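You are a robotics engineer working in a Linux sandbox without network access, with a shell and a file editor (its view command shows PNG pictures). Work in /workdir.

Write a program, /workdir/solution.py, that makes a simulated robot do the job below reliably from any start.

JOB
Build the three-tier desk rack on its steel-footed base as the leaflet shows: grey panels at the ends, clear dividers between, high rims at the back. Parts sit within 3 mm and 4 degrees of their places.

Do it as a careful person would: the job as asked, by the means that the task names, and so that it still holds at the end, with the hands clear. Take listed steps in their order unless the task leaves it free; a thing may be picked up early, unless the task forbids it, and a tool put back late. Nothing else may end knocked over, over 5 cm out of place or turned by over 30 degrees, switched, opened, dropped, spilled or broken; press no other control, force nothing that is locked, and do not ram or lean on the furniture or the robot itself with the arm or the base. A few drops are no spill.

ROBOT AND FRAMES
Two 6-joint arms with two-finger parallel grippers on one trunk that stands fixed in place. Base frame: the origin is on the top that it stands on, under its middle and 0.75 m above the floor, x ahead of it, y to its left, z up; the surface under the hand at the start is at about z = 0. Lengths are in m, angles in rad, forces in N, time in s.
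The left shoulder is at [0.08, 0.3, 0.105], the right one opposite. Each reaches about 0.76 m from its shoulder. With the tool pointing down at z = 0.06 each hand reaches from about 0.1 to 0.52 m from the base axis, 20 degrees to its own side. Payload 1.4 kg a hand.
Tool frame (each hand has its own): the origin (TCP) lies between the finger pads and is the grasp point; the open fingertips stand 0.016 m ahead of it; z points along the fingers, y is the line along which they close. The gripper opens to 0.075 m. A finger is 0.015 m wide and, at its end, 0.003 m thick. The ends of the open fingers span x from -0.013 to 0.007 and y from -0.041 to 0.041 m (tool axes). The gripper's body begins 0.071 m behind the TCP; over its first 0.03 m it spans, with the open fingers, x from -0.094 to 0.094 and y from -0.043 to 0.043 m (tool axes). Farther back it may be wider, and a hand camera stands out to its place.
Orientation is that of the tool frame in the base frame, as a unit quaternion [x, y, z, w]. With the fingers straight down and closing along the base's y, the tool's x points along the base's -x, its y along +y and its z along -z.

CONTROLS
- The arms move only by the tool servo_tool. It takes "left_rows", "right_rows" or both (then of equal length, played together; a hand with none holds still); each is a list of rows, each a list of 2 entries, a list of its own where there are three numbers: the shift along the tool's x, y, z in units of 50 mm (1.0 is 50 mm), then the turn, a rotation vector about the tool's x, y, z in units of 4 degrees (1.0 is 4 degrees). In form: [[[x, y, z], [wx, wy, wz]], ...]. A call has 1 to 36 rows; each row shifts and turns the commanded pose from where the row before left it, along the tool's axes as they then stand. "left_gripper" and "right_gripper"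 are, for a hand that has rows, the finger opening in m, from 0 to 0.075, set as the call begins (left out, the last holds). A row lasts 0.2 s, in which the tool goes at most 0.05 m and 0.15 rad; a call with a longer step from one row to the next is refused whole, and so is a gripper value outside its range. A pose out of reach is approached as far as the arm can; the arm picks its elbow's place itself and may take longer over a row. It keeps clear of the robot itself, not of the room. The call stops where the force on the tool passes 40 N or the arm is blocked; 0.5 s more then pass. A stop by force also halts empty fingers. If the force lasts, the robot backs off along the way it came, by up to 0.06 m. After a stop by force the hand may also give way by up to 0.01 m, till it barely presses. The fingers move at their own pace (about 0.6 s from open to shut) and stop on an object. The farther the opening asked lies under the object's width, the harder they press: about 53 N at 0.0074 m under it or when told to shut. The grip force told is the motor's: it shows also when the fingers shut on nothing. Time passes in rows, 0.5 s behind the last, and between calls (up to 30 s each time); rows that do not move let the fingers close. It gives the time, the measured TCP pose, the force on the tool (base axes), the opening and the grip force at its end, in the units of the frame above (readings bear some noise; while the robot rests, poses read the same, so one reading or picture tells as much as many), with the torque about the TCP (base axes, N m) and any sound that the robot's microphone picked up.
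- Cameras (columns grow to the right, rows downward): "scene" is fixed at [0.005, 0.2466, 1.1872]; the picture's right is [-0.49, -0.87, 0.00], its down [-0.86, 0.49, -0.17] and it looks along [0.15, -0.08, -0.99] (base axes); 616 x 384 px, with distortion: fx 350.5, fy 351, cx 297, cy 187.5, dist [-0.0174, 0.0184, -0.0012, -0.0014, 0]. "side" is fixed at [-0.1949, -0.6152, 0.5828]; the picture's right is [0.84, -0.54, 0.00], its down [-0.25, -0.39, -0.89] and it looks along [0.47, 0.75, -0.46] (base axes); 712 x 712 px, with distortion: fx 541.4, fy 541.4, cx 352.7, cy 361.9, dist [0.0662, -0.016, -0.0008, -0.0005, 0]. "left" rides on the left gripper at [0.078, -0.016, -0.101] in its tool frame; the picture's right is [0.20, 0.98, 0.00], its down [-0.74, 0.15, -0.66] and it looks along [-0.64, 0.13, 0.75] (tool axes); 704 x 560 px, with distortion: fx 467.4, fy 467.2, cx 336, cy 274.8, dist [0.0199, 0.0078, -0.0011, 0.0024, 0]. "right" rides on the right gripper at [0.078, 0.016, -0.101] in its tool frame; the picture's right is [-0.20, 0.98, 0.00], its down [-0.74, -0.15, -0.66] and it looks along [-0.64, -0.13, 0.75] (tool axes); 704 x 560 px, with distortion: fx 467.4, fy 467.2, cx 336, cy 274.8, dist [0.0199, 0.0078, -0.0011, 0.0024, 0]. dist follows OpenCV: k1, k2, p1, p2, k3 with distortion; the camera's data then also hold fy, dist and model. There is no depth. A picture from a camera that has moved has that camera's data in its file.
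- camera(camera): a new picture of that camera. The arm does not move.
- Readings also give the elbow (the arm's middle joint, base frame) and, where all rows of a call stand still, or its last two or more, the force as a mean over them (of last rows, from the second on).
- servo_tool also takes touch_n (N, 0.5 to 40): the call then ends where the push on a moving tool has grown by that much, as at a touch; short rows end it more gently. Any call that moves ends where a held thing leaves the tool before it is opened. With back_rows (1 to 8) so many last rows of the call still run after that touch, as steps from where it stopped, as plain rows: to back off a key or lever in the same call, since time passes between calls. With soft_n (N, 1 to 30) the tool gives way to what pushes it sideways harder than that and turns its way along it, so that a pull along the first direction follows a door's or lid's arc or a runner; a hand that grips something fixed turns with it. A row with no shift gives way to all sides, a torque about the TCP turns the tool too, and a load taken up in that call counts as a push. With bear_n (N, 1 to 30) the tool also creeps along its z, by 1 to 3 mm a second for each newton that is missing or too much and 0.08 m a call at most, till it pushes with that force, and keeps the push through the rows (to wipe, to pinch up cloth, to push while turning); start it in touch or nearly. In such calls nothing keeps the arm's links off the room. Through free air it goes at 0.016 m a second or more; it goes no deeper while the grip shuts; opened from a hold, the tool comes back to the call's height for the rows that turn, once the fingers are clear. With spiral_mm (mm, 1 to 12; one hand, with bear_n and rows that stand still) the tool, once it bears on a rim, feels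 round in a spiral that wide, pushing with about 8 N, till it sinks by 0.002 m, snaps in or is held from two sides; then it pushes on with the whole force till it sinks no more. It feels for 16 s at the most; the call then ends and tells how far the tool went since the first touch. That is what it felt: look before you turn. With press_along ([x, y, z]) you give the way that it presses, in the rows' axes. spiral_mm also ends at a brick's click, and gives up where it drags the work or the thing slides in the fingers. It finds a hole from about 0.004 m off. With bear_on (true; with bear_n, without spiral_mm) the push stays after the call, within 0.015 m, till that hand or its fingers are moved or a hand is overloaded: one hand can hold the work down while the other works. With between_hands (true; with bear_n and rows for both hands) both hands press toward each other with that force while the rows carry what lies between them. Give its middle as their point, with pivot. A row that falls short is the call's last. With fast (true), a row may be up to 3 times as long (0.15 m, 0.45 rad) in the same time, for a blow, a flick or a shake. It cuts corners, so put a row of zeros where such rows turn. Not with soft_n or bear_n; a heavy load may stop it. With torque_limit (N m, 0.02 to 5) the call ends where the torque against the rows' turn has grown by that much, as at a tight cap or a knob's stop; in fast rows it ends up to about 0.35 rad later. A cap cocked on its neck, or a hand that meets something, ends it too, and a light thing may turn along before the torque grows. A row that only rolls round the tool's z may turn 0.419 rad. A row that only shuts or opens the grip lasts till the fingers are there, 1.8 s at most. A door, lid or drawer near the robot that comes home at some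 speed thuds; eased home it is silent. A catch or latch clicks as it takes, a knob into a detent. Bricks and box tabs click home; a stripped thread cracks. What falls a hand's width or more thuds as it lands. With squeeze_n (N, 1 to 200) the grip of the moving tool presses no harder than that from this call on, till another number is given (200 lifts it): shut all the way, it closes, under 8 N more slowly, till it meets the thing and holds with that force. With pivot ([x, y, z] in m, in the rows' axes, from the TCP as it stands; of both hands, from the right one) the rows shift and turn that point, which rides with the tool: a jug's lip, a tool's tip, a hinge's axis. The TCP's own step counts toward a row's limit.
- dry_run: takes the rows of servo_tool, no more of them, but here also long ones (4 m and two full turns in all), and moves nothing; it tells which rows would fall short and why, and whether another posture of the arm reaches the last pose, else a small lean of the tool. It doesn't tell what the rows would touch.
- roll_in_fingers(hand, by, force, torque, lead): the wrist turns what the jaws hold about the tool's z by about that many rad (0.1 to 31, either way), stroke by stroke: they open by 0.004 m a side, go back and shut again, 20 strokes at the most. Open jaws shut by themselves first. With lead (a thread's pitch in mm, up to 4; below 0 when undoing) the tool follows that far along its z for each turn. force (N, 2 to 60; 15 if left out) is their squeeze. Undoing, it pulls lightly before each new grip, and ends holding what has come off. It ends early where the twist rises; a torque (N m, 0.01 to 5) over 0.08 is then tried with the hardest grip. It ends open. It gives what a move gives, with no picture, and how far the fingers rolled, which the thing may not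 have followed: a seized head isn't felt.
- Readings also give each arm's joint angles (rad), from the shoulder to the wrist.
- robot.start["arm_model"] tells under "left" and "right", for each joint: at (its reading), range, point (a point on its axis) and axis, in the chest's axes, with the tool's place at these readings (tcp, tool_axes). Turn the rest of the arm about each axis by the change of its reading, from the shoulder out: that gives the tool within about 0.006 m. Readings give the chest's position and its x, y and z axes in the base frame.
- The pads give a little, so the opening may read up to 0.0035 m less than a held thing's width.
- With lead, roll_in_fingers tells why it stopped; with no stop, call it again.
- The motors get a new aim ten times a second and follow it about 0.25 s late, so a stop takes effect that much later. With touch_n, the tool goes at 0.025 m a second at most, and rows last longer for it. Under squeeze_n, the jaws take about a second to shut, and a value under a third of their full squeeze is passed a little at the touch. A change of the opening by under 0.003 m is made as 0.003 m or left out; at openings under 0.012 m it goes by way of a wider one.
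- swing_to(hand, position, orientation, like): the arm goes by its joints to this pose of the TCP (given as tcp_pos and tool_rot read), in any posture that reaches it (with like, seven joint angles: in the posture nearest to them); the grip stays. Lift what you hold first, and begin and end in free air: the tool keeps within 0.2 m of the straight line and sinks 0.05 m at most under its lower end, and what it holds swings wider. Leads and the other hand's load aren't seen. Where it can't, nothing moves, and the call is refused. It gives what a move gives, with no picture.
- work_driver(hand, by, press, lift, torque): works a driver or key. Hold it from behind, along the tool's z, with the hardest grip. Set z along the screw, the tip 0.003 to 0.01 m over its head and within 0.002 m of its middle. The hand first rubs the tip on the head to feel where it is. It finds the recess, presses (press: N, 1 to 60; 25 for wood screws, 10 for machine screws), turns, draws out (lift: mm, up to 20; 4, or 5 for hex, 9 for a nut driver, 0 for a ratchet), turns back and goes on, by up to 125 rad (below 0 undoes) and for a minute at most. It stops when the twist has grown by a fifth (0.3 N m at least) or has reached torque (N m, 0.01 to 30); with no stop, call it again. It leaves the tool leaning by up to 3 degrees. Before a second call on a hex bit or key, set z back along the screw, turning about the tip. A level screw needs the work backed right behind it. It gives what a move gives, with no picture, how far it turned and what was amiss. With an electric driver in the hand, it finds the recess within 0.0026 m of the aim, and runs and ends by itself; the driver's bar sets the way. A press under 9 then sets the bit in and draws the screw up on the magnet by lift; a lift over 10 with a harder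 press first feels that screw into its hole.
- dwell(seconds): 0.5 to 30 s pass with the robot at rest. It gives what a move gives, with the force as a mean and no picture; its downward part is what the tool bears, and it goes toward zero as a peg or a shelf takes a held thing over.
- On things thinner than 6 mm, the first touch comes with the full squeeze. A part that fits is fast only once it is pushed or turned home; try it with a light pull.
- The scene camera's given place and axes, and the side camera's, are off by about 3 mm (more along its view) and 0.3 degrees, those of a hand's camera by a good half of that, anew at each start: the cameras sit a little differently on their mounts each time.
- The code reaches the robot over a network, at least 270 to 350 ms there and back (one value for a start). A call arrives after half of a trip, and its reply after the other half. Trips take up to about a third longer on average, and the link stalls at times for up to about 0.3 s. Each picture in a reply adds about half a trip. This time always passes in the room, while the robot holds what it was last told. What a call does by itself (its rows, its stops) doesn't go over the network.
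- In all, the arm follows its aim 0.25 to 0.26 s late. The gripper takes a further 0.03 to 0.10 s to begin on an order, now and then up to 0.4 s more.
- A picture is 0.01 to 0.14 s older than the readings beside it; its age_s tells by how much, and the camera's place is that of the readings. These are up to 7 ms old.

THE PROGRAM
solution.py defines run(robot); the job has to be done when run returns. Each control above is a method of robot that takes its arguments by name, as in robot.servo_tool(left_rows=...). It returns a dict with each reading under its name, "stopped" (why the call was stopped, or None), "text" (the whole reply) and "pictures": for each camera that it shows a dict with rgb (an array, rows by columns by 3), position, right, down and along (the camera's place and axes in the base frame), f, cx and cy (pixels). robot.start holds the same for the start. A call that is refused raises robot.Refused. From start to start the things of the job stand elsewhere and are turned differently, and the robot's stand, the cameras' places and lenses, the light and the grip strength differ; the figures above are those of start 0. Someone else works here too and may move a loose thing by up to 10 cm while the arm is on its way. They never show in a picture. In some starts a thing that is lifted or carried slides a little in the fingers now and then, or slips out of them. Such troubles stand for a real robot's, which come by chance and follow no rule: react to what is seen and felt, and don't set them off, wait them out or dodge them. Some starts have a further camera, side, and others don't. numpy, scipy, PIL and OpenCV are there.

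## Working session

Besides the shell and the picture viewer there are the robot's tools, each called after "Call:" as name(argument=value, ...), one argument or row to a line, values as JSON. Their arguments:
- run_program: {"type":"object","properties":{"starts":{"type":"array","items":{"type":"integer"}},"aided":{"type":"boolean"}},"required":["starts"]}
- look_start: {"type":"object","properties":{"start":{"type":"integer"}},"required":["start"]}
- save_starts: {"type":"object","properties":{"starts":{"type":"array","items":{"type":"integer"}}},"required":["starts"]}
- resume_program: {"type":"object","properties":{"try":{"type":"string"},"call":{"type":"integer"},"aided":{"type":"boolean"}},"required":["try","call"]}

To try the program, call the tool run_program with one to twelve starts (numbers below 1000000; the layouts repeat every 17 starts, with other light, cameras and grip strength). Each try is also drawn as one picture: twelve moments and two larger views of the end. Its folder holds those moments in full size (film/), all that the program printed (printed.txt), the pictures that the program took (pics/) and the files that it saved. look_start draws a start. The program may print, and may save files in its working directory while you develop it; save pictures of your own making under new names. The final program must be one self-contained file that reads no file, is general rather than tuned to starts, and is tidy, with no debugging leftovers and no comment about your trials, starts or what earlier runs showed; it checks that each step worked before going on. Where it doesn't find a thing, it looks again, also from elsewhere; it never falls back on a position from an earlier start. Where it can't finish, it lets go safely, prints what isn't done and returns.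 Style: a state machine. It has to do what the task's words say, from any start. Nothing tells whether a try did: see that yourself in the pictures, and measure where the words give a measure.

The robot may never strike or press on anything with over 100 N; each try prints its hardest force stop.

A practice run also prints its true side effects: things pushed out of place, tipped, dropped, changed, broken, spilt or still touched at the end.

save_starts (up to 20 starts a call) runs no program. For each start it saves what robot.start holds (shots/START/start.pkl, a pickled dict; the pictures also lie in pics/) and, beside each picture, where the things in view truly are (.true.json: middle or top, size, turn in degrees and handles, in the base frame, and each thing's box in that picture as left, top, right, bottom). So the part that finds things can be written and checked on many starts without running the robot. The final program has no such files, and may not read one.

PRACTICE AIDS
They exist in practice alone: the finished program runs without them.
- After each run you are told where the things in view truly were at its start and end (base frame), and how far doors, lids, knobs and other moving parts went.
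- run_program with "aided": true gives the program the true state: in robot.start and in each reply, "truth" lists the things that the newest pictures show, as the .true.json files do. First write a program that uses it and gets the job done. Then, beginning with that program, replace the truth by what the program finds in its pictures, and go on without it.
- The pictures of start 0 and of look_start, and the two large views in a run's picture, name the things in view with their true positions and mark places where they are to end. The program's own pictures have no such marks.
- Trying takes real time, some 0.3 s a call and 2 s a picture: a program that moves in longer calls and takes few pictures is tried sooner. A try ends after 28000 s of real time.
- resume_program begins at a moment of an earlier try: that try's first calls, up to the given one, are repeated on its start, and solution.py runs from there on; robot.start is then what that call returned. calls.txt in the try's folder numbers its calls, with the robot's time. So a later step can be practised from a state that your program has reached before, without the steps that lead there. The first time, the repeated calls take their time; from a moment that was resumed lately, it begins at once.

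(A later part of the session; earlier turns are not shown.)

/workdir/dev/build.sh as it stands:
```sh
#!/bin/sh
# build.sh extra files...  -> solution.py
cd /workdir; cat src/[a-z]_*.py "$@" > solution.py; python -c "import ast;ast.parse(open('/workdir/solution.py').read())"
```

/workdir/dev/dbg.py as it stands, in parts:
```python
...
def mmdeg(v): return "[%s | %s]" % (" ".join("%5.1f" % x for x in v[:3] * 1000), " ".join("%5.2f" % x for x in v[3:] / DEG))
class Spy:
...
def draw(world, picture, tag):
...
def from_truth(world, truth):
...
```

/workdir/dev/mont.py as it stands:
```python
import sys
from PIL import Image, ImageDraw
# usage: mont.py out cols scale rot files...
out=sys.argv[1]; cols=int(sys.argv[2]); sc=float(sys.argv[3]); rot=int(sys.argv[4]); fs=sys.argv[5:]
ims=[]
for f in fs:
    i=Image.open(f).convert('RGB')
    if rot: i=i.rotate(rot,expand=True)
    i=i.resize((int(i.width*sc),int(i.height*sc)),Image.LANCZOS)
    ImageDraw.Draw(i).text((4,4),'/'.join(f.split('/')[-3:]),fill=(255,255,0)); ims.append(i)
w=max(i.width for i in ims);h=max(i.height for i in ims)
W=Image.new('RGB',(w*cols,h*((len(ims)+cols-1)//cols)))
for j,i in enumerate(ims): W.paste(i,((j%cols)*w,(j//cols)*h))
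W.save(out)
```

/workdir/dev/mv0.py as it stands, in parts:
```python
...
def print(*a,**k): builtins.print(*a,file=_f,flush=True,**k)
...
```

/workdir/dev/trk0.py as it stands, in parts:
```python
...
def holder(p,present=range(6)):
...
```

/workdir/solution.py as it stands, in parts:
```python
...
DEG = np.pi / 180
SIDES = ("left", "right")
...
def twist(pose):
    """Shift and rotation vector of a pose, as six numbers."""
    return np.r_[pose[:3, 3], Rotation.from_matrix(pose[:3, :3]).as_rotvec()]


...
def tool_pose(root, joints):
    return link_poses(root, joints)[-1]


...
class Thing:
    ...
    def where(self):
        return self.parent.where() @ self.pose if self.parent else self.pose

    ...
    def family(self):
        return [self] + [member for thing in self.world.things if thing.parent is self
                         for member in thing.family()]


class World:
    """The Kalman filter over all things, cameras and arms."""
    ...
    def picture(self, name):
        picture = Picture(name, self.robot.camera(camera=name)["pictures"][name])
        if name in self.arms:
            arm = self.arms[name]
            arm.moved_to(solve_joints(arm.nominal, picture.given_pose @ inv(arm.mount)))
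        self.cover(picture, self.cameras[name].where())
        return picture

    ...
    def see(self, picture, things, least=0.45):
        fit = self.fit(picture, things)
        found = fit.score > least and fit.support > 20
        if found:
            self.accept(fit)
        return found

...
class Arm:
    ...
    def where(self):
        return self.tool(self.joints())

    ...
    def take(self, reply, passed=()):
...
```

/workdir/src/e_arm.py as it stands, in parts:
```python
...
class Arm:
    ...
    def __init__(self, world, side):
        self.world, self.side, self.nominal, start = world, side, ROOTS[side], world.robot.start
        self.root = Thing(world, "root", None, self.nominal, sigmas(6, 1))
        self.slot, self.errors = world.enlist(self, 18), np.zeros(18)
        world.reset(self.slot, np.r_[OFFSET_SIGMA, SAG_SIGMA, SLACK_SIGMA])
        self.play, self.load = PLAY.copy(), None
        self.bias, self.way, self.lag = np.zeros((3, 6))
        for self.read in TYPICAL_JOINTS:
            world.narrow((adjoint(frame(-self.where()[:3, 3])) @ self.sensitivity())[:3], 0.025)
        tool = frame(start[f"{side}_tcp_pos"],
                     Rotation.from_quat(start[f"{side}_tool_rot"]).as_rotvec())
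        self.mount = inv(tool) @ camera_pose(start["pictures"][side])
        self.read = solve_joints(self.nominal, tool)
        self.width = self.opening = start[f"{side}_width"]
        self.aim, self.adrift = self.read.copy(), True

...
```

Call:
run_program(
  starts=[34,35,36,37,39,41,43,44,45,47,48,50],
  aided=true,
)

```text
start 34: the simulator could not run this start; take another

start 35: the program ran to its end; ended at 29 s after 16 calls; force stops 0; side effects: none; picture: runs/009_start35/film.png
truly, at the start (base frame, m): rack base middle [0.213, 0.114, 0.029], turned -79.0 degrees; grey end panel middle [0.243, -0.115, 0.055], turned -90.0 degrees; clear rack divider middle [0.243, -0.159, 0.055], turned -90.0 degrees; grey end panel middle [0.243, -0.203, 0.055], turned -90.0 degrees; black rack shelf middle [0.156, 0.528, 0.025], turned -83.0 degrees; grey end panel middle [0.243, -0.247, 0.055], turned -90.0 degrees; clear rack divider middle [0.243, -0.291, 0.055], turned -90.0 degrees; grey end panel middle [0.243, -0.335, 0.055], turned -90.0 degrees; black rack shelf middle [0.467, 0.403, 0.025], turned -91.0 degrees; leaflet middle [0.53, -0.068, 0.133], turned -101.0 degrees
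truly, at the end (base frame, m): rack base middle [0.213, 0.114, 0.029], turned -79.0 degrees; grey end panel middle [0.243, -0.115, 0.055], turned -90.0 degrees; clear rack divider middle [0.243, -0.159, 0.055], turned -90.0 degrees; grey end panel middle [0.243, -0.203, 0.055], turned -90.0 degrees; black rack shelf middle [0.156, 0.528, 0.025], turned -83.0 degrees; grey end panel middle [0.243, -0.247, 0.055], turned -90.0 degrees; clear rack divider middle [0.243, -0.291, 0.055], turned -90.0 degrees; grey end panel middle [0.243, -0.335, 0.055], turned -90.0 degrees; black rack shelf middle [0.467, 0.403, 0.025], turned -91.0 degrees; leaflet middle [0.53, -0.068, 0.133], turned -101.0 degrees

start 36: the program crashed; ended at 2 s after 2 calls; force stops 0; side effects: none; picture: runs/009_start36/film.png
truly, at the start (base frame, m): rack base middle [0.233, 0.358, 0.029], turned -84.0 degrees; grey end panel middle [0.293, 0.135, 0.055], turned -90.0 degrees; clear rack divider middle [0.293, 0.091, 0.055], turned -90.0 degrees; grey end panel middle [0.293, 0.047, 0.055], turned -90.0 degrees; black rack shelf middle [0.184, 0.707, 0.025], turned -76.0 degrees; grey end panel middle [0.293, 0.003, 0.055], turned -90.0 degrees; clear rack divider middle [0.293, -0.041, 0.055], turned -90.0 degrees; grey end panel middle [0.293, -0.085, 0.055], turned -90.0 degrees; black rack shelf middle [0.544, 0.551, 0.025], turned -142.0 degrees; leaflet middle [0.627, 0.13, 0.133], turned -90.0 degrees
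truly, at the end (base frame, m): rack base middle [0.233, 0.358, 0.029], turned -84.0 degrees; grey end panel middle [0.293, 0.135, 0.055], turned -90.0 degrees; clear rack divider middle [0.293, 0.091, 0.055], turned -90.0 degrees; grey end panel middle [0.293, 0.047, 0.055], turned -90.0 degrees; black rack shelf middle [0.184, 0.707, 0.025], turned -76.0 degrees; grey end panel middle [0.293, 0.003, 0.055], turned -90.0 degrees; clear rack divider middle [0.293, -0.041, 0.055], turned -90.0 degrees; grey end panel middle [0.293, -0.085, 0.055], turned -90.0 degrees; black rack shelf middle [0.544, 0.551, 0.025], turned -142.0 degrees; leaflet middle [0.627, 0.13, 0.133], turned -90.0 degrees
Traceback (most recent call last):
  File "solution.py", line 1055, in run
    arm.follow(np.linspace(arm.joints(), a, 10)[1:], 0)
    ~~~~~~~~~~^^^^^^^^^^^^^^^^^^^^^^^^^^^^^^^^^^^^^^^^^
  File "solution.py", line 1024, in follow_logged
    _follow(self, path, *a, **k)
    ~~~~~~~^^^^^^^^^^^^^^^^^^^^^
  File "solution.py", line 793, in follow
    self.send(aims, rest, () if small else reads[:-3])
    ~~~~~~~~~^^^^^^^^^^^^^^^^^^^^^^^^^^^^^^^^^^^^^^^^^
  File "solution.py", line 766, in send
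    reply = self.world.robot.servo_tool(**{f"{self.side}_rows": rows[i:i + 36],
  File "solution.py", line 995, in call
    r = getattr(s.robot, name)(**k); s.last = r
Refused: 0.0751 is not a number from 0 to 0.075

start 37: the program ran to its end; ended at 30 s after 16 calls; force stops 0; side effects: none; picture: runs/009_start37/film.png
truly, at the start (base frame, m): rack base middle [0.295, 0.242, 0.029], turned 136.0 degrees; grey end panel middle [0.293, 0.035, 0.055], turned -90.0 degrees; clear rack divider middle [0.293, -0.009, 0.055], turned -90.0 degrees; grey end panel middle [0.293, -0.053, 0.055], turned -90.0 degrees; black rack shelf middle [0.152, 0.574, 0.025], turned -45.0 degrees; grey end panel middle [0.293, -0.097, 0.055], turned -90.0 degrees; clear rack divider middle [0.293, -0.141, 0.055], turned -90.0 degrees; grey end panel middle [0.293, -0.185, 0.055], turned -90.0 degrees; black rack shelf middle [0.429, 0.627, 0.025], turned -104.0 degrees; leaflet middle [0.584, -0.049, 0.133], turned -94.0 degrees
truly, at the end (base frame, m): rack base middle [0.295, 0.242, 0.029], turned 136.0 degrees; grey end panel middle [0.293, 0.035, 0.055], turned -90.0 degrees; clear rack divider middle [0.293, -0.009, 0.055], turned -90.0 degrees; grey end panel middle [0.293, -0.053, 0.055], turned -90.0 degrees; black rack shelf middle [0.152, 0.574, 0.025], turned -45.0 degrees; grey end panel middle [0.293, -0.097, 0.055], turned -90.0 degrees; clear rack divider middle [0.293, -0.141, 0.055], turned -90.0 degrees; grey end panel middle [0.293, -0.185, 0.055], turned -90.0 degrees; black rack shelf middle [0.429, 0.627, 0.025], turned -104.0 degrees

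start 39: the program ran to its end; ended at 30 s after 16 calls; force stops 0; side effects: none; picture: runs/009_start39/film.png
truly, at the start (base frame, m): rack base middle [0.25, 0.034, 0.029], turned 82.0 degrees; grey end panel middle [0.293, -0.165, 0.055], turned -90.0 degrees; clear rack divider middle [0.293, -0.209, 0.055], turned -90.0 degrees; grey end panel middle [0.293, -0.253, 0.055], turned -90.0 degrees; black rack shelf middle [0.185, 0.385, 0.025], turned -91.0 degrees; grey end panel middle [0.293, -0.297, 0.055], turned -90.0 degrees; clear rack divider middle [0.293, -0.341, 0.055], turned -90.0 degrees; grey end panel middle [0.293, -0.385, 0.055], turned -90.0 degrees; black rack shelf middle [0.482, 0.365, 0.025], turned 87.0 degrees; leaflet middle [0.539, -0.212, 0.133], turned -85.0 degrees
truly, at the end (base frame, m): rack base middle [0.25, 0.034, 0.029], turned 82.0 degrees; grey end panel middle [0.293, -0.165, 0.055], turned -90.0 degrees; clear rack divider middle [0.293, -0.209, 0.055], turned -90.0 degrees; grey end panel middle [0.293, -0.253, 0.055], turned -90.0 degrees; black rack shelf middle [0.185, 0.385, 0.025], turned -91.0 degrees; grey end panel middle [0.293, -0.297, 0.055], turned -90.0 degrees; clear rack divider middle [0.293, -0.341, 0.055], turned -90.0 degrees; grey end panel middle [0.293, -0.385, 0.055], turned -90.0 degrees; black rack shelf middle [0.482, 0.365, 0.025], turned 87.0 degrees; leaflet middle [0.539, -0.212, 0.133], turned -85.0 degrees

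start 41: the program ran to its end; ended at 30 s after 16 calls; force stops 0; side effects: none; picture: runs/009_start41/film.png
truly, at the start (base frame, m): rack base middle [0.262, 0.348, 0.029], turned 73.0 degrees; grey end panel middle [0.293, 0.135, 0.055], turned -90.0 degrees; clear rack divider middle [0.293, 0.091, 0.055], turned -90.0 degrees; grey end panel middle [0.293, 0.047, 0.055], turned -90.0 degrees; black rack shelf middle [0.132, 0.702, 0.025], turned -103.0 degrees; grey end panel middle [0.293, 0.003, 0.055], turned -90.0 degrees; clear rack divider middle [0.293, -0.041, 0.055], turned -90.0 degrees; grey end panel middle [0.293, -0.085, 0.055], turned -90.0 degrees; black rack shelf middle [0.426, 0.724, 0.025], turned -167.0 degrees; leaflet middle [0.57, 0.053, 0.133], turned -102.0 degrees
truly, at the end (base frame, m): rack base middle [0.262, 0.348, 0.029], turned 73.0 degrees; grey end panel middle [0.293, 0.135, 0.055], turned -90.0 degrees; clear rack divider middle [0.293, 0.091, 0.055], turned -90.0 degrees; grey end panel middle [0.293, 0.047, 0.055], turned -90.0 degrees; black rack shelf middle [0.132, 0.702, 0.025], turned -103.0 degrees; grey end panel middle [0.293, 0.003, 0.055], turned -90.0 degrees; clear rack divider middle [0.293, -0.041, 0.055], turned -90.0 degrees; grey end panel middle [0.293, -0.085, 0.055], turned -90.0 degrees; black rack shelf middle [0.426, 0.724, 0.025], turned -167.0 degrees

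start 43: the program ran to its end; ended at 31 s after 16 calls; force stops 0; side effects: none; picture: runs/009_start43/film.png
truly, at the start (base frame, m): rack base middle [0.269, -0.122, 0.029], turned -91.0 degrees; grey end panel middle [0.293, -0.365, 0.055], turned -90.0 degrees; clear rack divider middle [0.293, -0.409, 0.055], turned -90.0 degrees; grey end panel middle [0.293, -0.453, 0.055], turned -90.0 degrees; black rack shelf middle [0.23, 0.251, 0.025], turned 94.0 degrees; grey end panel middle [0.293, -0.497, 0.055], turned -90.0 degrees; clear rack divider middle [0.293, -0.541, 0.055], turned -90.0 degrees; grey end panel middle [0.293, -0.585, 0.055], turned -90.0 degrees; black rack shelf middle [0.524, 0.223, 0.025], turned 49.0 degrees; leaflet middle [0.516, -0.359, 0.133], turned -70.0 degrees
truly, at the end (base frame, m): rack base middle [0.269, -0.122, 0.029], turned -91.0 degrees; grey end panel middle [0.293, -0.365, 0.055], turned -90.0 degrees; clear rack divider middle [0.293, -0.409, 0.055], turned -90.0 degrees; grey end panel middle [0.293, -0.453, 0.055], turned -90.0 degrees; black rack shelf middle [0.23, 0.251, 0.025], turned 94.0 degrees; grey end panel middle [0.293, -0.497, 0.055], turned -90.0 degrees; clear rack divider middle [0.293, -0.541, 0.055], turned -90.0 degrees; grey end panel middle [0.293, -0.585, 0.055], turned -90.0 degrees; black rack shelf middle [0.524, 0.223, 0.025], turned 49.0 degrees; leaflet middle [0.516, -0.359, 0.133], turned -70.0 degrees

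start 44: the program ran to its end; ended at 30 s after 16 calls; force stops 0; side effects: none; picture: runs/009_start44/film.png
truly, at the start (base frame, m): rack base middle [0.219, -0.094, 0.029], turned -177.0 degrees; grey end panel middle [0.293, -0.365, 0.055], turned -90.0 degrees; clear rack divider middle [0.293, -0.409, 0.055], turned -90.0 degrees; grey end panel middle [0.293, -0.453, 0.055], turned -90.0 degrees; black rack shelf middle [0.229, 0.175, 0.025], turned 96.0 degrees; grey end panel middle [0.293, -0.497, 0.055], turned -90.0 degrees; clear rack divider middle [0.293, -0.541, 0.055], turned -90.0 degrees; grey end panel middle [0.293, -0.585, 0.055], turned -90.0 degrees; black rack shelf middle [0.515, 0.083, 0.025], turned 90.0 degrees; leaflet middle [0.505, -0.498, 0.133], turned -100.0 degrees
truly, at the end (base frame, m): rack base middle [0.219, -0.094, 0.029], turned -177.0 degrees; grey end panel middle [0.293, -0.365, 0.055], turned -90.0 degrees; clear rack divider middle [0.293, -0.409, 0.055], turned -90.0 degrees; grey end panel middle [0.293, -0.453, 0.055], turned -90.0 degrees; black rack shelf middle [0.229, 0.175, 0.025], turned 96.0 degrees; grey end panel middle [0.293, -0.497, 0.055], turned -90.0 degrees; clear rack divider middle [0.293, -0.541, 0.055], turned -90.0 degrees; grey end panel middle [0.293, -0.585, 0.055], turned -90.0 degrees; black rack shelf middle [0.515, 0.083, 0.025], turned 90.0 degrees; leaflet middle [0.505, -0.498, 0.133], turned -100.0 degrees

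start 45: the program ran to its end; ended at 30 s after 16 calls; force stops 0; side effects: none; picture: runs/009_start45/film.png
truly, at the start (base frame, m): rack base middle [0.283, 0.21, 0.029], turned -147.0 degrees; grey end panel middle [0.293, 0.035, 0.055], turned -90.0 degrees; clear rack divider middle [0.293, -0.009, 0.055], turned -90.0 degrees; grey end panel middle [0.293, -0.053, 0.055], turned -90.0 degrees; black rack shelf middle [0.147, 0.53, 0.025], turned -29.0 degrees; grey end panel middle [0.293, -0.097, 0.055], turned -90.0 degrees; clear rack divider middle [0.293, -0.141, 0.055], turned -90.0 degrees; grey end panel middle [0.293, -0.185, 0.055], turned -90.0 degrees; black rack shelf middle [0.426, 0.547, 0.025], turned -102.0 degrees; leaflet middle [0.58, -0.06, 0.133], turned -94.0 degrees
truly, at the end (base frame, m): rack base middle [0.283, 0.21, 0.029], turned -147.0 degrees; grey end panel middle [0.293, 0.035, 0.055], turned -90.0 degrees; clear rack divider middle [0.293, -0.009, 0.055], turned -90.0 degrees; grey end panel middle [0.293, -0.053, 0.055], turned -90.0 degrees; black rack shelf middle [0.147, 0.53, 0.025], turned -29.0 degrees; grey end panel middle [0.293, -0.097, 0.055], turned -90.0 degrees; clear rack divider middle [0.293, -0.141, 0.055], turned -90.0 degrees; grey end panel middle [0.293, -0.185, 0.055], turned -90.0 degrees; black rack shelf middle [0.426, 0.547, 0.025], turned -102.0 degrees; leaflet middle [0.58, -0.06, 0.133], turned -94.0 degrees

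start 47: the program ran to its end; ended at 30 s after 16 calls; force stops 0; side effects: none; picture: runs/009_start47/film.png
truly, at the start (base frame, m): rack base middle [0.202, 0.16, 0.029], turned 83.0 degrees; grey end panel middle [0.243, -0.115, 0.055], turned -90.0 degrees; clear rack divider middle [0.243, -0.159, 0.055], turned -90.0 degrees; grey end panel middle [0.243, -0.203, 0.055], turned -90.0 degrees; black rack shelf middle [0.102, 0.491, 0.025], turned 157.0 degrees; grey end panel middle [0.243, -0.247, 0.055], turned -90.0 degrees; clear rack divider middle [0.243, -0.291, 0.055], turned -90.0 degrees; grey end panel middle [0.243, -0.335, 0.055], turned -90.0 degrees; black rack shelf middle [0.383, 0.248, 0.025], turned -83.0 degrees; leaflet middle [0.521, -0.196, 0.133], turned -93.0 degrees
truly, at the end (base frame, m): rack base middle [0.202, 0.16, 0.029], turned 83.0 degrees; grey end panel middle [0.243, -0.115, 0.055], turned -90.0 degrees; clear rack divider middle [0.243, -0.159, 0.055], turned -90.0 degrees; grey end panel middle [0.243, -0.203, 0.055], turned -90.0 degrees; black rack shelf middle [0.102, 0.491, 0.025], turned 157.0 degrees; grey end panel middle [0.243, -0.247, 0.055], turned -90.0 degrees; clear rack divider middle [0.243, -0.291, 0.055], turned -90.0 degrees; grey end panel middle [0.243, -0.335, 0.055], turned -90.0 degrees; black rack shelf middle [0.383, 0.248, 0.025], turned -83.0 degrees; leaflet middle [0.521, -0.196, 0.133], turned -93.0 degrees

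start 48: the program ran to its end; ended at 29 s after 16 calls; force stops 0; side effects: none; picture: runs/009_start48/film.png
truly, at the start (base frame, m): rack base middle [0.331, -0.135, 0.029], turned -92.0 degrees; grey end panel middle [0.293, -0.365, 0.055], turned -90.0 degrees; clear rack divider middle [0.293, -0.409, 0.055], turned -90.0 degrees; grey end panel middle [0.293, -0.453, 0.055], turned -90.0 degrees; black rack shelf middle [0.188, 0.098, 0.025], turned -88.0 degrees; grey end panel middle [0.293, -0.497, 0.055], turned -90.0 degrees; clear rack divider middle [0.293, -0.541, 0.055], turned -90.0 degrees; grey end panel middle [0.293, -0.585, 0.055], turned -90.0 degrees; black rack shelf middle [0.399, 0.223, 0.025], turned -83.0 degrees; leaflet middle [0.562, -0.493, 0.133], turned -97.0 degrees
truly, at the end (base frame, m): rack base middle [0.331, -0.135, 0.029], turned -92.0 degrees; grey end panel middle [0.293, -0.365, 0.055], turned -90.0 degrees; clear rack divider middle [0.293, -0.409, 0.055], turned -90.0 degrees; grey end panel middle [0.293, -0.453, 0.055], turned -90.0 degrees; black rack shelf middle [0.188, 0.098, 0.025], turned -88.0 degrees; grey end panel middle [0.293, -0.497, 0.055], turned -90.0 degrees; clear rack divider middle [0.293, -0.541, 0.055], turned -90.0 degrees; grey end panel middle [0.293, -0.585, 0.055], turned -90.0 degrees; black rack shelf middle [0.399, 0.223, 0.025], turned -83.0 degrees; leaflet middle [0.562, -0.493, 0.133], turned -97.0 degrees

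start 50: the program ran to its end; ended at 29 s after 16 calls; force stops 0; side effects: none; picture: runs/009_start50/film.png
truly, at the start (base frame, m): rack base middle [0.346, 0.317, 0.029], turned -93.0 degrees; grey end panel middle [0.293, 0.135, 0.055], turned -90.0 degrees; clear rack divider middle [0.293, 0.091, 0.055], turned -90.0 degrees; grey end panel middle [0.293, 0.047, 0.055], turned -90.0 degrees; black rack shelf middle [0.135, 0.607, 0.025], turned -101.0 degrees; grey end panel middle [0.293, 0.003, 0.055], turned -90.0 degrees; clear rack divider middle [0.293, -0.041, 0.055], turned -90.0 degrees; grey end panel middle [0.293, -0.085, 0.055], turned -90.0 degrees; black rack shelf middle [0.382, 0.699, 0.025], turned -37.0 degrees; leaflet middle [0.558, 0.124, 0.133], turned -82.0 degrees
truly, at the end (base frame, m): rack base middle [0.346, 0.317, 0.029], turned -93.0 degrees; grey end panel middle [0.293, 0.135, 0.055], turned -90.0 degrees; clear rack divider middle [0.293, 0.091, 0.055], turned -90.0 degrees; grey end panel middle [0.293, 0.047, 0.055], turned -90.0 degrees; black rack shelf middle [0.135, 0.607, 0.025], turned -101.0 degrees; grey end panel middle [0.293, 0.003, 0.055], turned -90.0 degrees; clear rack divider middle [0.293, -0.041, 0.055], turned -90.0 degrees; grey end panel middle [0.293, -0.085, 0.055], turned -90.0 degrees; black rack shelf middle [0.382, 0.699, 0.025], turned -37.0 degrees
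```

```bash
cd /workdir && sed -i 's/self.width = self.opening = start\[f"{side}_width"\]/self.width, self.opening = start[f"{side}_width"], WIDE_OPEN/; s/^PLAY = /WIDE_OPEN = 0.075\nPLAY = /' src/e_arm.py && ls runs/009_start35 runs/009_start35/pics | head -40; tail -1 runs/009_start*/log.txt | grep real; python dev/mont.py view/m.png 5 0.55 0 $(for s in 35 44 50; do ls runs/009_start$s/pics/*{left,right}.png | grep -v /000_; done)
```

```text
runs/009_start35:
calls.txt
film
film.png
log.txt
pics
printed.txt
rec.pkl
solution.py

runs/009_start35/pics:
000_left.json
000_left.png
000_right.json
000_right.png
000_scene.json
000_scene.png
000_side.json
000_side.png
005_left.json
005_left.png
007_left.json
007_left.png
010_left.json
010_left.png
015_right.json
015_right.png
017_right.json
017_right.png
018_scene.json
018_scene.png
019_side.json
019_side.pngtail: option used in invalid context -- 1
```

View /workdir/view/m.png

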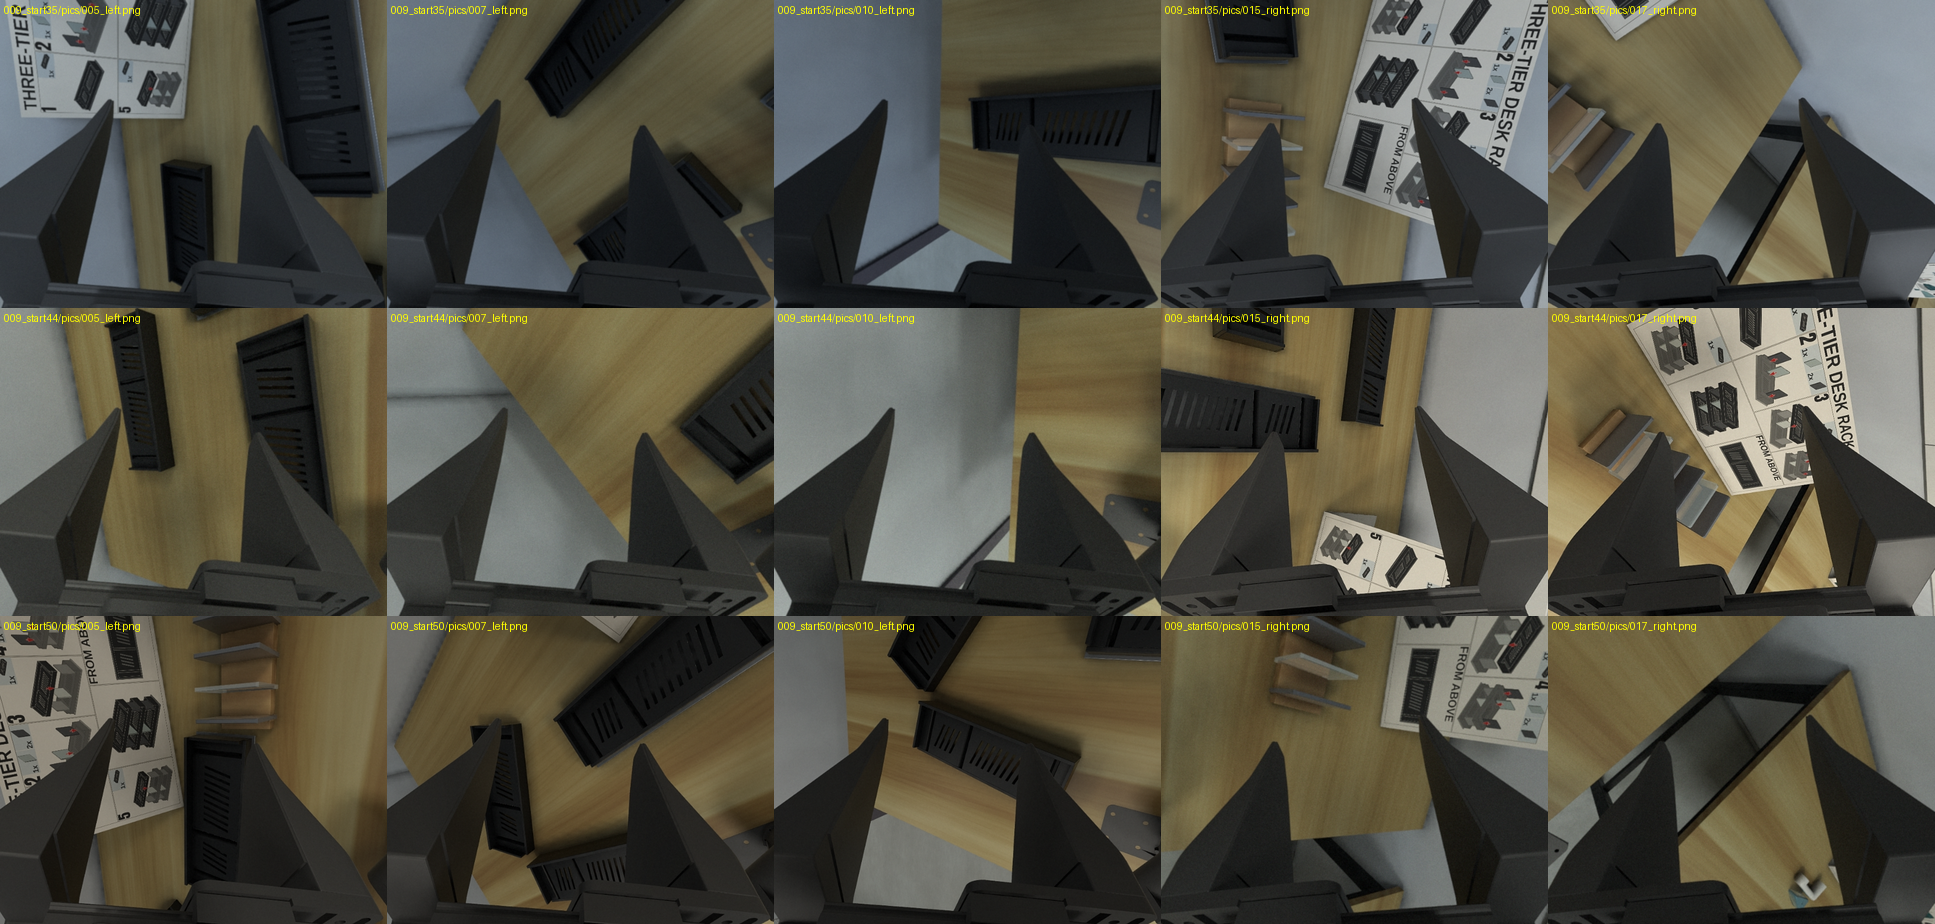

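```bash
cd /workdir/dev && cat > replay.py <<'E'
# feeds a recorded try back to the current solution.py
import pickle,sys,os,json,glob
os.chdir('/workdir/dev')
exec(open('/workdir/solution.py').read())
class Replay:
    Refused=type('Refused',(Exception,),{})
    def __init__(s,d):
        s.start,s.rec=pickle.load(open(d+'/rec.pkl','rb'));s.i=0
        s.files=[f for f in sorted(glob.glob(d+'/pics/*.png')) if '/000_' not in f];s.k=0
    def __getattr__(s,name):
        def call(**k):
            if s.i>=len(s.rec): raise SystemExit('recording over')
            n,kk,r=s.rec[s.i];s.i+=1
            assert n==name,(s.i,n,name)
            r=dict(r)
            if r.get('pictures'):
                P={}
                for c,d in r['pictures'].items():
                    rgb=cv2.imread(s.files[s.k])[:,:,::-1];s.k+=1;assert int(rgb.sum())==d['rgb'];P[c]=dict(d,rgb=rgb)
                r['pictures']=P
            return r
        return call
def alltruth(R):
    th={}
    for r in [R.start]+[x[2] for x in R.rec]:
        for t in r.get('truth') or []: th[(t['name'],tuple(t['centre']))]=t
    return list(th.values())
E
./build.sh dev/dbg.py && cat > t20.py <<'E'
from replay import *
import builtins
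np.set_printoptions(precision=1)
out={}
for d in sorted(glob.glob('../runs/009_*'))[int(sys.argv[1])::2]:
    R=Replay(d)
    if len(R.rec)<10: continue
    spy=Spy(R);w=World(spy);base,shelves,holder,panels=from_truth(w,alltruth(R));tag=d.split('start')[1]
    print('==',tag)
    os.makedirs('tmp'+tag,exist_ok=True);os.chdir('tmp'+tag)
    while R.i<len(R.rec):
        n,k,r=R.rec[R.i]
        if n=='camera':
            p=w.picture(k['camera'])
            if p.name in SIDES:
                w.see(p,[base]+shelves+holder.family()+[w.things[3]],.35)
            draw(w,p,tag)
        else:
            w.arms[k['hand'] if n=='swing_to' else 'left' if 'left_rows' in k else 'right'].take(getattr(spy,n)(**k))
    os.chdir('..')
    for a in w.arms.values(): print(a.side,a.errors[:6]/DEG,'root',mmdeg(twist(inv(a.nominal)@a.root.pose)),'tool',mmdeg(twist(inv(tool_pose(a.nominal,a.read))@a.where())))
E
(OMP_NUM_THREADS=1 python t20.py 0 > o0.txt 2>&1 &  OMP_NUM_THREADS=1 python t20.py 1 > o1.txt 2>&1; wait); cat o0.txt o1.txt | cut -c1-150
```

```text
[ WARN:0@0.436] global loadsave.cpp:275 findDecoder imread_('../runs/009_start35/pics/005_left.png'): can't open/read file: check file path/integrity
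== 35
Traceback (most recent call last):
  File "/workdir/dev/t20.py", line 14, in <module>
    p=w.picture(k['camera'])
  File "<string>", line 579, in picture
  File "<string>", line 996, in call
  File "/workdir/dev/replay.py", line 19, in call
    rgb=cv2.imread(s.files[s.k])[:,:,::-1];s.k+=1;assert int(rgb.sum())==d['rgb'];P[c]=dict(d,rgb=rgb)
        ~~~~~~~~~~~~~~~~~~~~~~~~^^^^^^^^^^
TypeError: 'NoneType' object is not subscriptable
[ WARN:0@0.297] global loadsave.cpp:275 findDecoder imread_('../runs/009_start39/pics/005_left.png'): can't open/read file: check file path/integrity
== 39
Traceback (most recent call last):
  File "/workdir/dev/t20.py", line 14, in <module>
    p=w.picture(k['camera'])
  File "<string>", line 579, in picture
  File "<string>", line 996, in call
  File "/workdir/dev/replay.py", line 19, in call
    rgb=cv2.imread(s.files[s.k])[:,:,::-1];s.k+=1;assert int(rgb.sum())==d['rgb'];P[c]=dict(d,rgb=rgb)
        ~~~~~~~~~~~~~~~~~~~~~~~~^^^^^^^^^^
TypeError: 'NoneType' object is not subscriptable
```

```bash
cd /workdir/dev && sed -i "s#s.start,s.rec=pickle.load#d=os.path.abspath(d);s.start,s.rec=pickle.load#" replay.py && export OMP_NUM_THREADS=1 OPENBLAS_NUM_THREADS=1; (python t20.py 0 > o0.txt 2>&1 &  python t20.py 1 > o1.txt 2>&1; wait); cat o0.txt o1.txt | cut -c1-150
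```

```text
== 35
   #4 fit left  base       x11 score 0.67 sup 1070/1528 d [ -1.7  -9.0  -4.3 | -1.81 -0.23 -0.88] 2.4s
   #6 fit left  base       x11 score 0.73 sup  718/ 942 d [  5.8   0.7   4.6 | -0.31 -0.36 -0.51] 1.4s
   #8 fit left  base       x11 score 0.69 sup  594/ 835 d [  0.2   3.1   0.0 |  0.66  0.28  0.02] 1.1s
   #12 fit right base       x11 score 0.68 sup  466/ 652 d [ 13.5 -15.1 -18.0 |  0.08 -2.20  3.07] 1.8s
   #14 fit right base       x11 score 0.83 sup  231/ 281 d [ -5.2   1.8   1.4 | -0.53  0.68  0.18] 1.0s
left [-0.  -0.2 -0.3 -0.9  1.7 -0.1] root [ -6.8  -3.3  -0.4 | -0.01  0.12 -0.01] tool [ -8.0  -1.7  -5.2 |  1.59 -1.56  0.59]
right [-1.   0.3 -0.7 -1.   0.7 -2.6] root [ -4.0   1.3   1.3 | -0.28 -0.11 -0.24] tool [  1.7   8.4  -7.1 | -1.99  0.26  2.57]
== 37
   #4 fit left  base       x11 score 0.77 sup  531/ 610 d [  6.2 -16.9  -3.6 | -1.97 -1.02 -0.18] 1.6s
   #6 fit left  base       x11 score 0.73 sup 1092/1495 d [ -2.9   7.5  -1.5 |  1.03 -0.99 -0.46] 2.0s
   #8 fit left  base       x11 score 0.77 sup  698/ 889 d [ -2.4   2.7  -6.0 | -0.31 -0.55 -0.21] 1.2s
   #12 fit right base       x11 score 0.60 sup  428/ 677 d [ -9.9   1.9 -11.7 |  1.49  0.33 -0.29] 2.2s
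   #14 fit right base       x11 score 0.53 sup   24/  40 d [  2.3   3.7  -0.7 |  0.02  0.20  0.30] 1.0s
left [ 0.8  1.3 -0.6 -1.1 -2.2  1.5] root [ -7.6   2.6   2.1 |  0.30 -0.73  0.19] tool [ -7.0 -13.7  -5.7 |  1.24  1.98 -2.61]
right [ 0.3 -0.8  0.1 -0.3  0.5 -0.6] root [ -1.3  -0.2  -1.7 |  0.02 -0.20  0.07] tool [  3.4  -2.0  -4.8 | -1.02  1.07 -0.02]
== 41
   #4 fit left  base       x11 score 0.65 sup  442/ 712 d [-20.8  -4.1   3.1 | -1.95  2.87  0.28] 2.0s
   #6 fit left  base       x11 score 0.68 sup  811/1196 d [  5.7   4.3  -1.8 |  0.62 -0.29 -0.23] 2.6s
   #8 fit left  base       x11 score 0.71 sup  929/1273 d [  2.0   1.5   2.7 |  0.24  0.09 -0.07] 2.1s
   #12 fit right base       x11 score 0.63 sup  339/ 576 d [ 11.2  -4.4  17.3 | -1.80 -1.80  0.45] 2.0s
   #14 fit right base       x11 score 0.00 sup    0/   0 d [  0.0   0.0   0.0 |  0.00 -0.00 -0.00] 0.0s
left [-0.2 -0.1  1.1  1.2  1.3 -1.4] root [  8.2  -0.5  -1.1 |  0.29 -0.31 -0.05] tool [  2.8  12.1   7.7 | -2.21 -1.12  1.31]
right [-0.1  0.5 -0.   1.3 -0.1 -0.5] root [  1.2  -0.6   0.9 | -0.03  0.17 -0.02] tool [ -2.9  -3.3   3.8 |  2.10 -0.69  1.21]
== 44
   #4 fit left  base       x11 score 0.75 sup 1071/1463 d [-25.8  12.1  15.0 |  1.69  3.20  1.72] 3.2s
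   #6 fit left  base       x11 score 0.69 sup  263/ 339 d [ -2.0  -8.7 -12.1 | -2.18  0.50  0.46] 1.2s
   #8 fit left  base       x11 score 0.00 sup    0/   0 d [ -0.0   0.0   0.0 |  0.00 -0.00  0.00] 0.0s
   #12 fit right base       x11 score 0.78 sup 1203/1438 d [ 21.1  28.7 -23.3 |  2.98 -5.64 -0.65] 3.3s
   #14 fit right base       x11 score 0.59 sup  346/ 510 d [ -8.9 -19.1   3.6 | -1.79  0.07  0.45] 1.5s
left [ 0.2  1.5  0.4  2.4 -1.1 -0.7] root [  3.2   0.1   1.7 | -0.73 -0.71  0.05] tool [ -1.9   9.1   8.8 | -5.12  1.03 -1.46]
right [-1.1 -0.5 -1.2 -3.5  1.6  2.2] root [-17.2   2.3  -0.6 | -0.36 -0.14 -0.26] tool [  2.8   7.1 -23.4 | -6.17  1.08 -3.08]
== 47
   #4 fit left  base       x11 score 0.74 sup 1244/1688 d [ -2.3   4.0  -1.6 |  0.86  0.33 -1.55] 3.1s
   #6 fit left  base       x11 score 0.76 sup  568/ 753 d [ -1.8  -2.4   1.7 | -0.03  0.13 -0.38] 1.5s
   #8 fit left  base       x11 score 0.74 sup  409/ 543 d [  0.0  -1.0   1.5 | -0.10 -0.23 -0.29] 1.3s
   #12 fit right base       x11 score 0.57 sup  278/ 510 d [ 12.5  -5.6  17.4 |  1.19 -2.16  0.05] 1.7s
   #14 fit right base       x11 score 0.76 sup  273/ 356 d [ -6.6   4.2 -13.6 | -1.38  1.21  0.19] 1.3s
left [ 0.2 -0.4 -0.  -0.4  1.3  0.5] root [ -3.4  -2.1  -1.0 | -0.12 -0.03  0.06] tool [ -6.8   0.2  -2.6 |  0.86 -1.34 -0.51]
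right [ 0.7  0.8  0.1  1.2 -1.4  0.1] root [ -0.0   1.6   0.3 | -0.06 -1.23  0.19] tool [  0.4  -7.7  -1.3 |  1.29 -0.59 -0.46]
== 50
   #4 fit left  base       x11 score 0.81 sup  907/ 986 d [ 16.3  24.4  17.6 |  4.27 -0.77 -2.78] 2.4s
   #6 fit left  base       x11 score 0.79 sup 1323/1673 d [ -8.6  -5.5  -3.2 | -0.65  0.65 -0.14] 2.4s
   #8 fit left  base       x11 score 0.78 sup  888/1105 d [ -1.4  -3.1   3.8 |  0.50  0.13 -0.30] 2.0s
   #12 fit right base       x11 score 0.63 sup  304/ 512 d [-18.2  26.3  60.7 |  2.21  4.27 -2.69] 2.0s
   #14 fit right base       x11 score 0.00 sup    0/   0 d [ -0.0  -0.0   0.0 | -0.00  0.00  0.00] 0.0s
left [-0.  -0.   0.7  2.2  0.9  2.9] root [ 11.3   1.5   0.1 | -0.06  0.03 -0.01] tool [  5.8   8.6  10.0 | -3.32 -1.20 -3.25]
right [ 0.5  1.1  1.4  1.3 -0.4  2.5] root [  4.0  -0.4  -0.4 | -0.39  0.27  0.14] tool [  0.9 -13.1  16.0 |  4.50 -0.48 -2.71]
== 39
   #4 fit left  base       x11 score 0.79 sup 1199/1518 d [ -1.3  -1.6  -1.0 | -0.37 -0.82 -1.57] 2.2s
   #6 fit left  base       x11 score 0.79 sup  882/1117 d [ -0.3   2.9   2.5 | -0.10  0.50 -0.41] 1.5s
   #8 fit left  base       x11 score 0.82 sup  423/ 511 d [ -0.9   3.1  -1.5 |  0.55  0.12 -0.25] 0.9s
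   #12 fit right base       x11 score 0.70 sup  685/ 925 d [  2.7 -15.1   4.8 | -1.55  0.49  0.24] 1.5s
   #14 fit right base       x11 score 0.82 sup  383/ 490 d [ -5.1   3.8  -7.1 | -0.49  0.55  0.03] 1.0s
left [ 0.1 -0.9  0.   0.4  0.4  1.9] root [  1.0   1.5  -1.4 |  0.22  0.11  0.02] tool [  1.0   1.4  -2.5 |  0.61 -0.38 -1.50]
right [ 0.1 -0.1  0.4  1.   0.9 -1.5] root [  2.0  -1.7  -1.0 |  0.17 -0.53  0.01] tool [ -0.8  -4.0  -0.2 |  1.16  1.00  2.13]
== 43
   #1 swing_to | head pan, tilt: [-0.15, 0.96]
   #2 servo_tool | head pan, tilt: [-0.15, 0.96]
   #3 servo_tool | head pan, tilt: [-0.15, 0.96]
   #4 fit left  base       x11 score 0.82 sup 1124/1359 d [ 11.4  10.0  18.8 | -0.47 -2.82  1.71] 2.5s
   #5 servo_tool | head pan, tilt: [-0.15, 0.96]
   #6 fit left  base       x11 score 0.75 sup  358/ 475 d [ -5.7   4.2   7.6 |  0.46 -0.55  0.60] 1.2s
   #7 servo_tool | head pan, tilt: [-0.15, 0.96]
   #8 fit left  base       x11 score 0.58 sup   89/ 128 d [ -2.9  -8.1 -18.0 | -0.40  2.60 -0.18] 0.9s
   #9 swing_to | head pan, tilt: [-0.15, 0.96]
   #10 servo_tool | head pan, tilt: [-0.15, 0.96]
   #11 servo_tool | head pan, tilt: [-0.15, 0.96]
   #12 fit right base       x11 score 0.75 sup  663/ 846 d [  0.1  26.2  12.2 |  4.58 -1.23  1.89] 2.0s
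   #13 servo_tool | head pan, tilt: [-0.15, 0.96]
   #14 fit right base       x11 score 0.82 sup  718/ 872 d [  5.2  -6.9  -6.6 | -0.98 -0.86 -0.35] 1.7s
left [-1.3  0.   0.5  1.2  1.7 -1.6] root [  4.0  -2.2  -0.7 | -0.07 -0.35 -0.34] tool [  3.6  12.7   4.1 | -2.27 -0.49  2.28]
right [-0.9  0.2  0.5  1.4  2.4 -3.3] root [  5.1  -3.3  -0.5 |  0.01 -0.43 -0.24] tool [ -1.7   0.2   2.7 |  1.88  1.51  4.99]
== 45
   #4 fit left  base       x11 score 0.74 sup  842/1130 d [-11.5   8.2   6.8 |  0.78  1.94 -1.30] 2.8s
   #6 fit left  base       x11 score 0.74 sup 1078/1441 d [  1.8  -5.2  -3.2 | -1.19 -0.54  0.05] 2.1s
   #8 fit left  base       x11 score 0.80 sup  649/ 788 d [ -1.4  -2.5  -5.3 | -0.61  0.71  0.10] 1.5s
   #12 fit right base       x11 score 0.68 sup  457/ 687 d [-21.5  10.8  12.3 |  0.36  2.17 -1.65] 2.2s
   #14 fit right base       x11 score 0.66 sup   82/ 103 d [  8.4  -1.1  -2.3 |  0.25 -0.36  0.34] 1.0s
left [ 0.3  0.6  0.3  0.8 -1.   1.7] root [  2.9   1.8   0.4 |  0.02 -0.92  0.08] tool [  0.5   1.2   2.5 | -1.86  1.38 -2.71]
right [ 0.4  0.1  0.1  1.4  0.9 -0.2] root [  2.9  -1.4   0.1 | -0.22 -0.02  0.10] tool [  4.7  -5.8   2.3 |  2.05  1.00 -0.12]
== 48
   #4 fit left  base       x11 score 0.82 sup 1544/1880 d [  4.2   5.9   6.8 | -0.82 -1.87  1.43] 3.2s
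   #6 fit left  base       x11 score 0.88 sup  405/ 447 d [ -0.5  -7.3  -5.9 | -0.11  0.62 -0.78] 1.3s
   #8 fit left  base       x11 score 0.00 sup    0/   0 d [  0.0   0.0   0.0 |  0.00  0.00 -0.00] 0.0s
   #12 fit right base       x11 score 0.83 sup  981/1245 d [ -7.1  -7.0   3.5 | -1.22  2.03 -2.93] 2.7s
   #14 fit right base       x11 score 0.70 sup  719/ 920 d [  4.9   2.2  -1.6 | -0.88 -0.15 -0.25] 1.9s
left [-0.6  0.5 -0.3  0.4  0.6 -1. ] root [ -0.0   0.3   1.1 |  0.34 -0.57 -0.15] tool [  0.7   1.2  -2.3 | -0.31  0.29  1.47]
right [ 0.1 -0.6  0.6  0.6  0.3  3.6] root [  3.3   0.5  -1.5 | -0.13 -0.21  0.03] tool [  2.3  -7.8   1.5 |  0.53  0.45 -3.62]
```

```bash
cd /workdir && python dev/mont.py view/m.png 4 0.7 0 $(for s in 35 37 39 41 43 44 45 47 48 50; do ls runs/009_start$s/pics/*scene.png | grep -v /000_; done) runs/009_start48/pics/005_left.png runs/009_start48/pics/015_right.png; cd dev; python - <<'E'
from replay import *
for d in sorted(glob.glob('../runs/009_*')):
    R=Replay(d)
    for n,k,r in R.rec:
        if n=='camera' and k['camera']=='scene':
            a,b=R.start['pictures']['scene'],r['pictures']['scene'];print(d,list(R.start['pictures']),np.round(a['position'],2),abs(np.array(a['along'])-b['along']).max(),a['rgb'].shape,round(a['f']))
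E
```

```text
../runs/009_start35 ['scene', 'right', 'left', 'side'] [-0.16  0.31  1.11] 0.0 (384, 616, 3) 372
../runs/009_start37 ['scene', 'right', 'left', 'side'] [-0.21 -0.05  1.47] 0.0 (384, 616, 3) 520
../runs/009_start39 ['scene', 'right', 'left', 'side'] [0.13 0.39 1.47] 0.0 (384, 616, 3) 464
../runs/009_start41 ['scene', 'right', 'left', 'side'] [-0.14  0.37  1.2 ] 0.0 (384, 616, 3) 451
../runs/009_start43 ['scene', 'right', 'left', 'side'] [-0.09 -0.01  0.63] 0.0 (384, 616, 3) 253
../runs/009_start44 ['scene', 'right', 'left', 'side'] [-0.05  0.06  1.09] 0.0 (384, 616, 3) 360
../runs/009_start45 ['scene', 'right', 'left', 'side'] [-0.17  0.11  1.11] 0.0 (384, 616, 3) 501
../runs/009_start47 ['scene', 'right', 'left', 'side'] [-0.05  0.12  1.19] 0.0 (384, 616, 3) 470
../runs/009_start48 ['scene', 'right', 'left', 'side'] [0.02 0.12 1.17] 0.0 (384, 616, 3) 364
../runs/009_start50 ['scene', 'right', 'left', 'side'] [-0.02  0.04  1.19] 0.0 (384, 616, 3) 480
```

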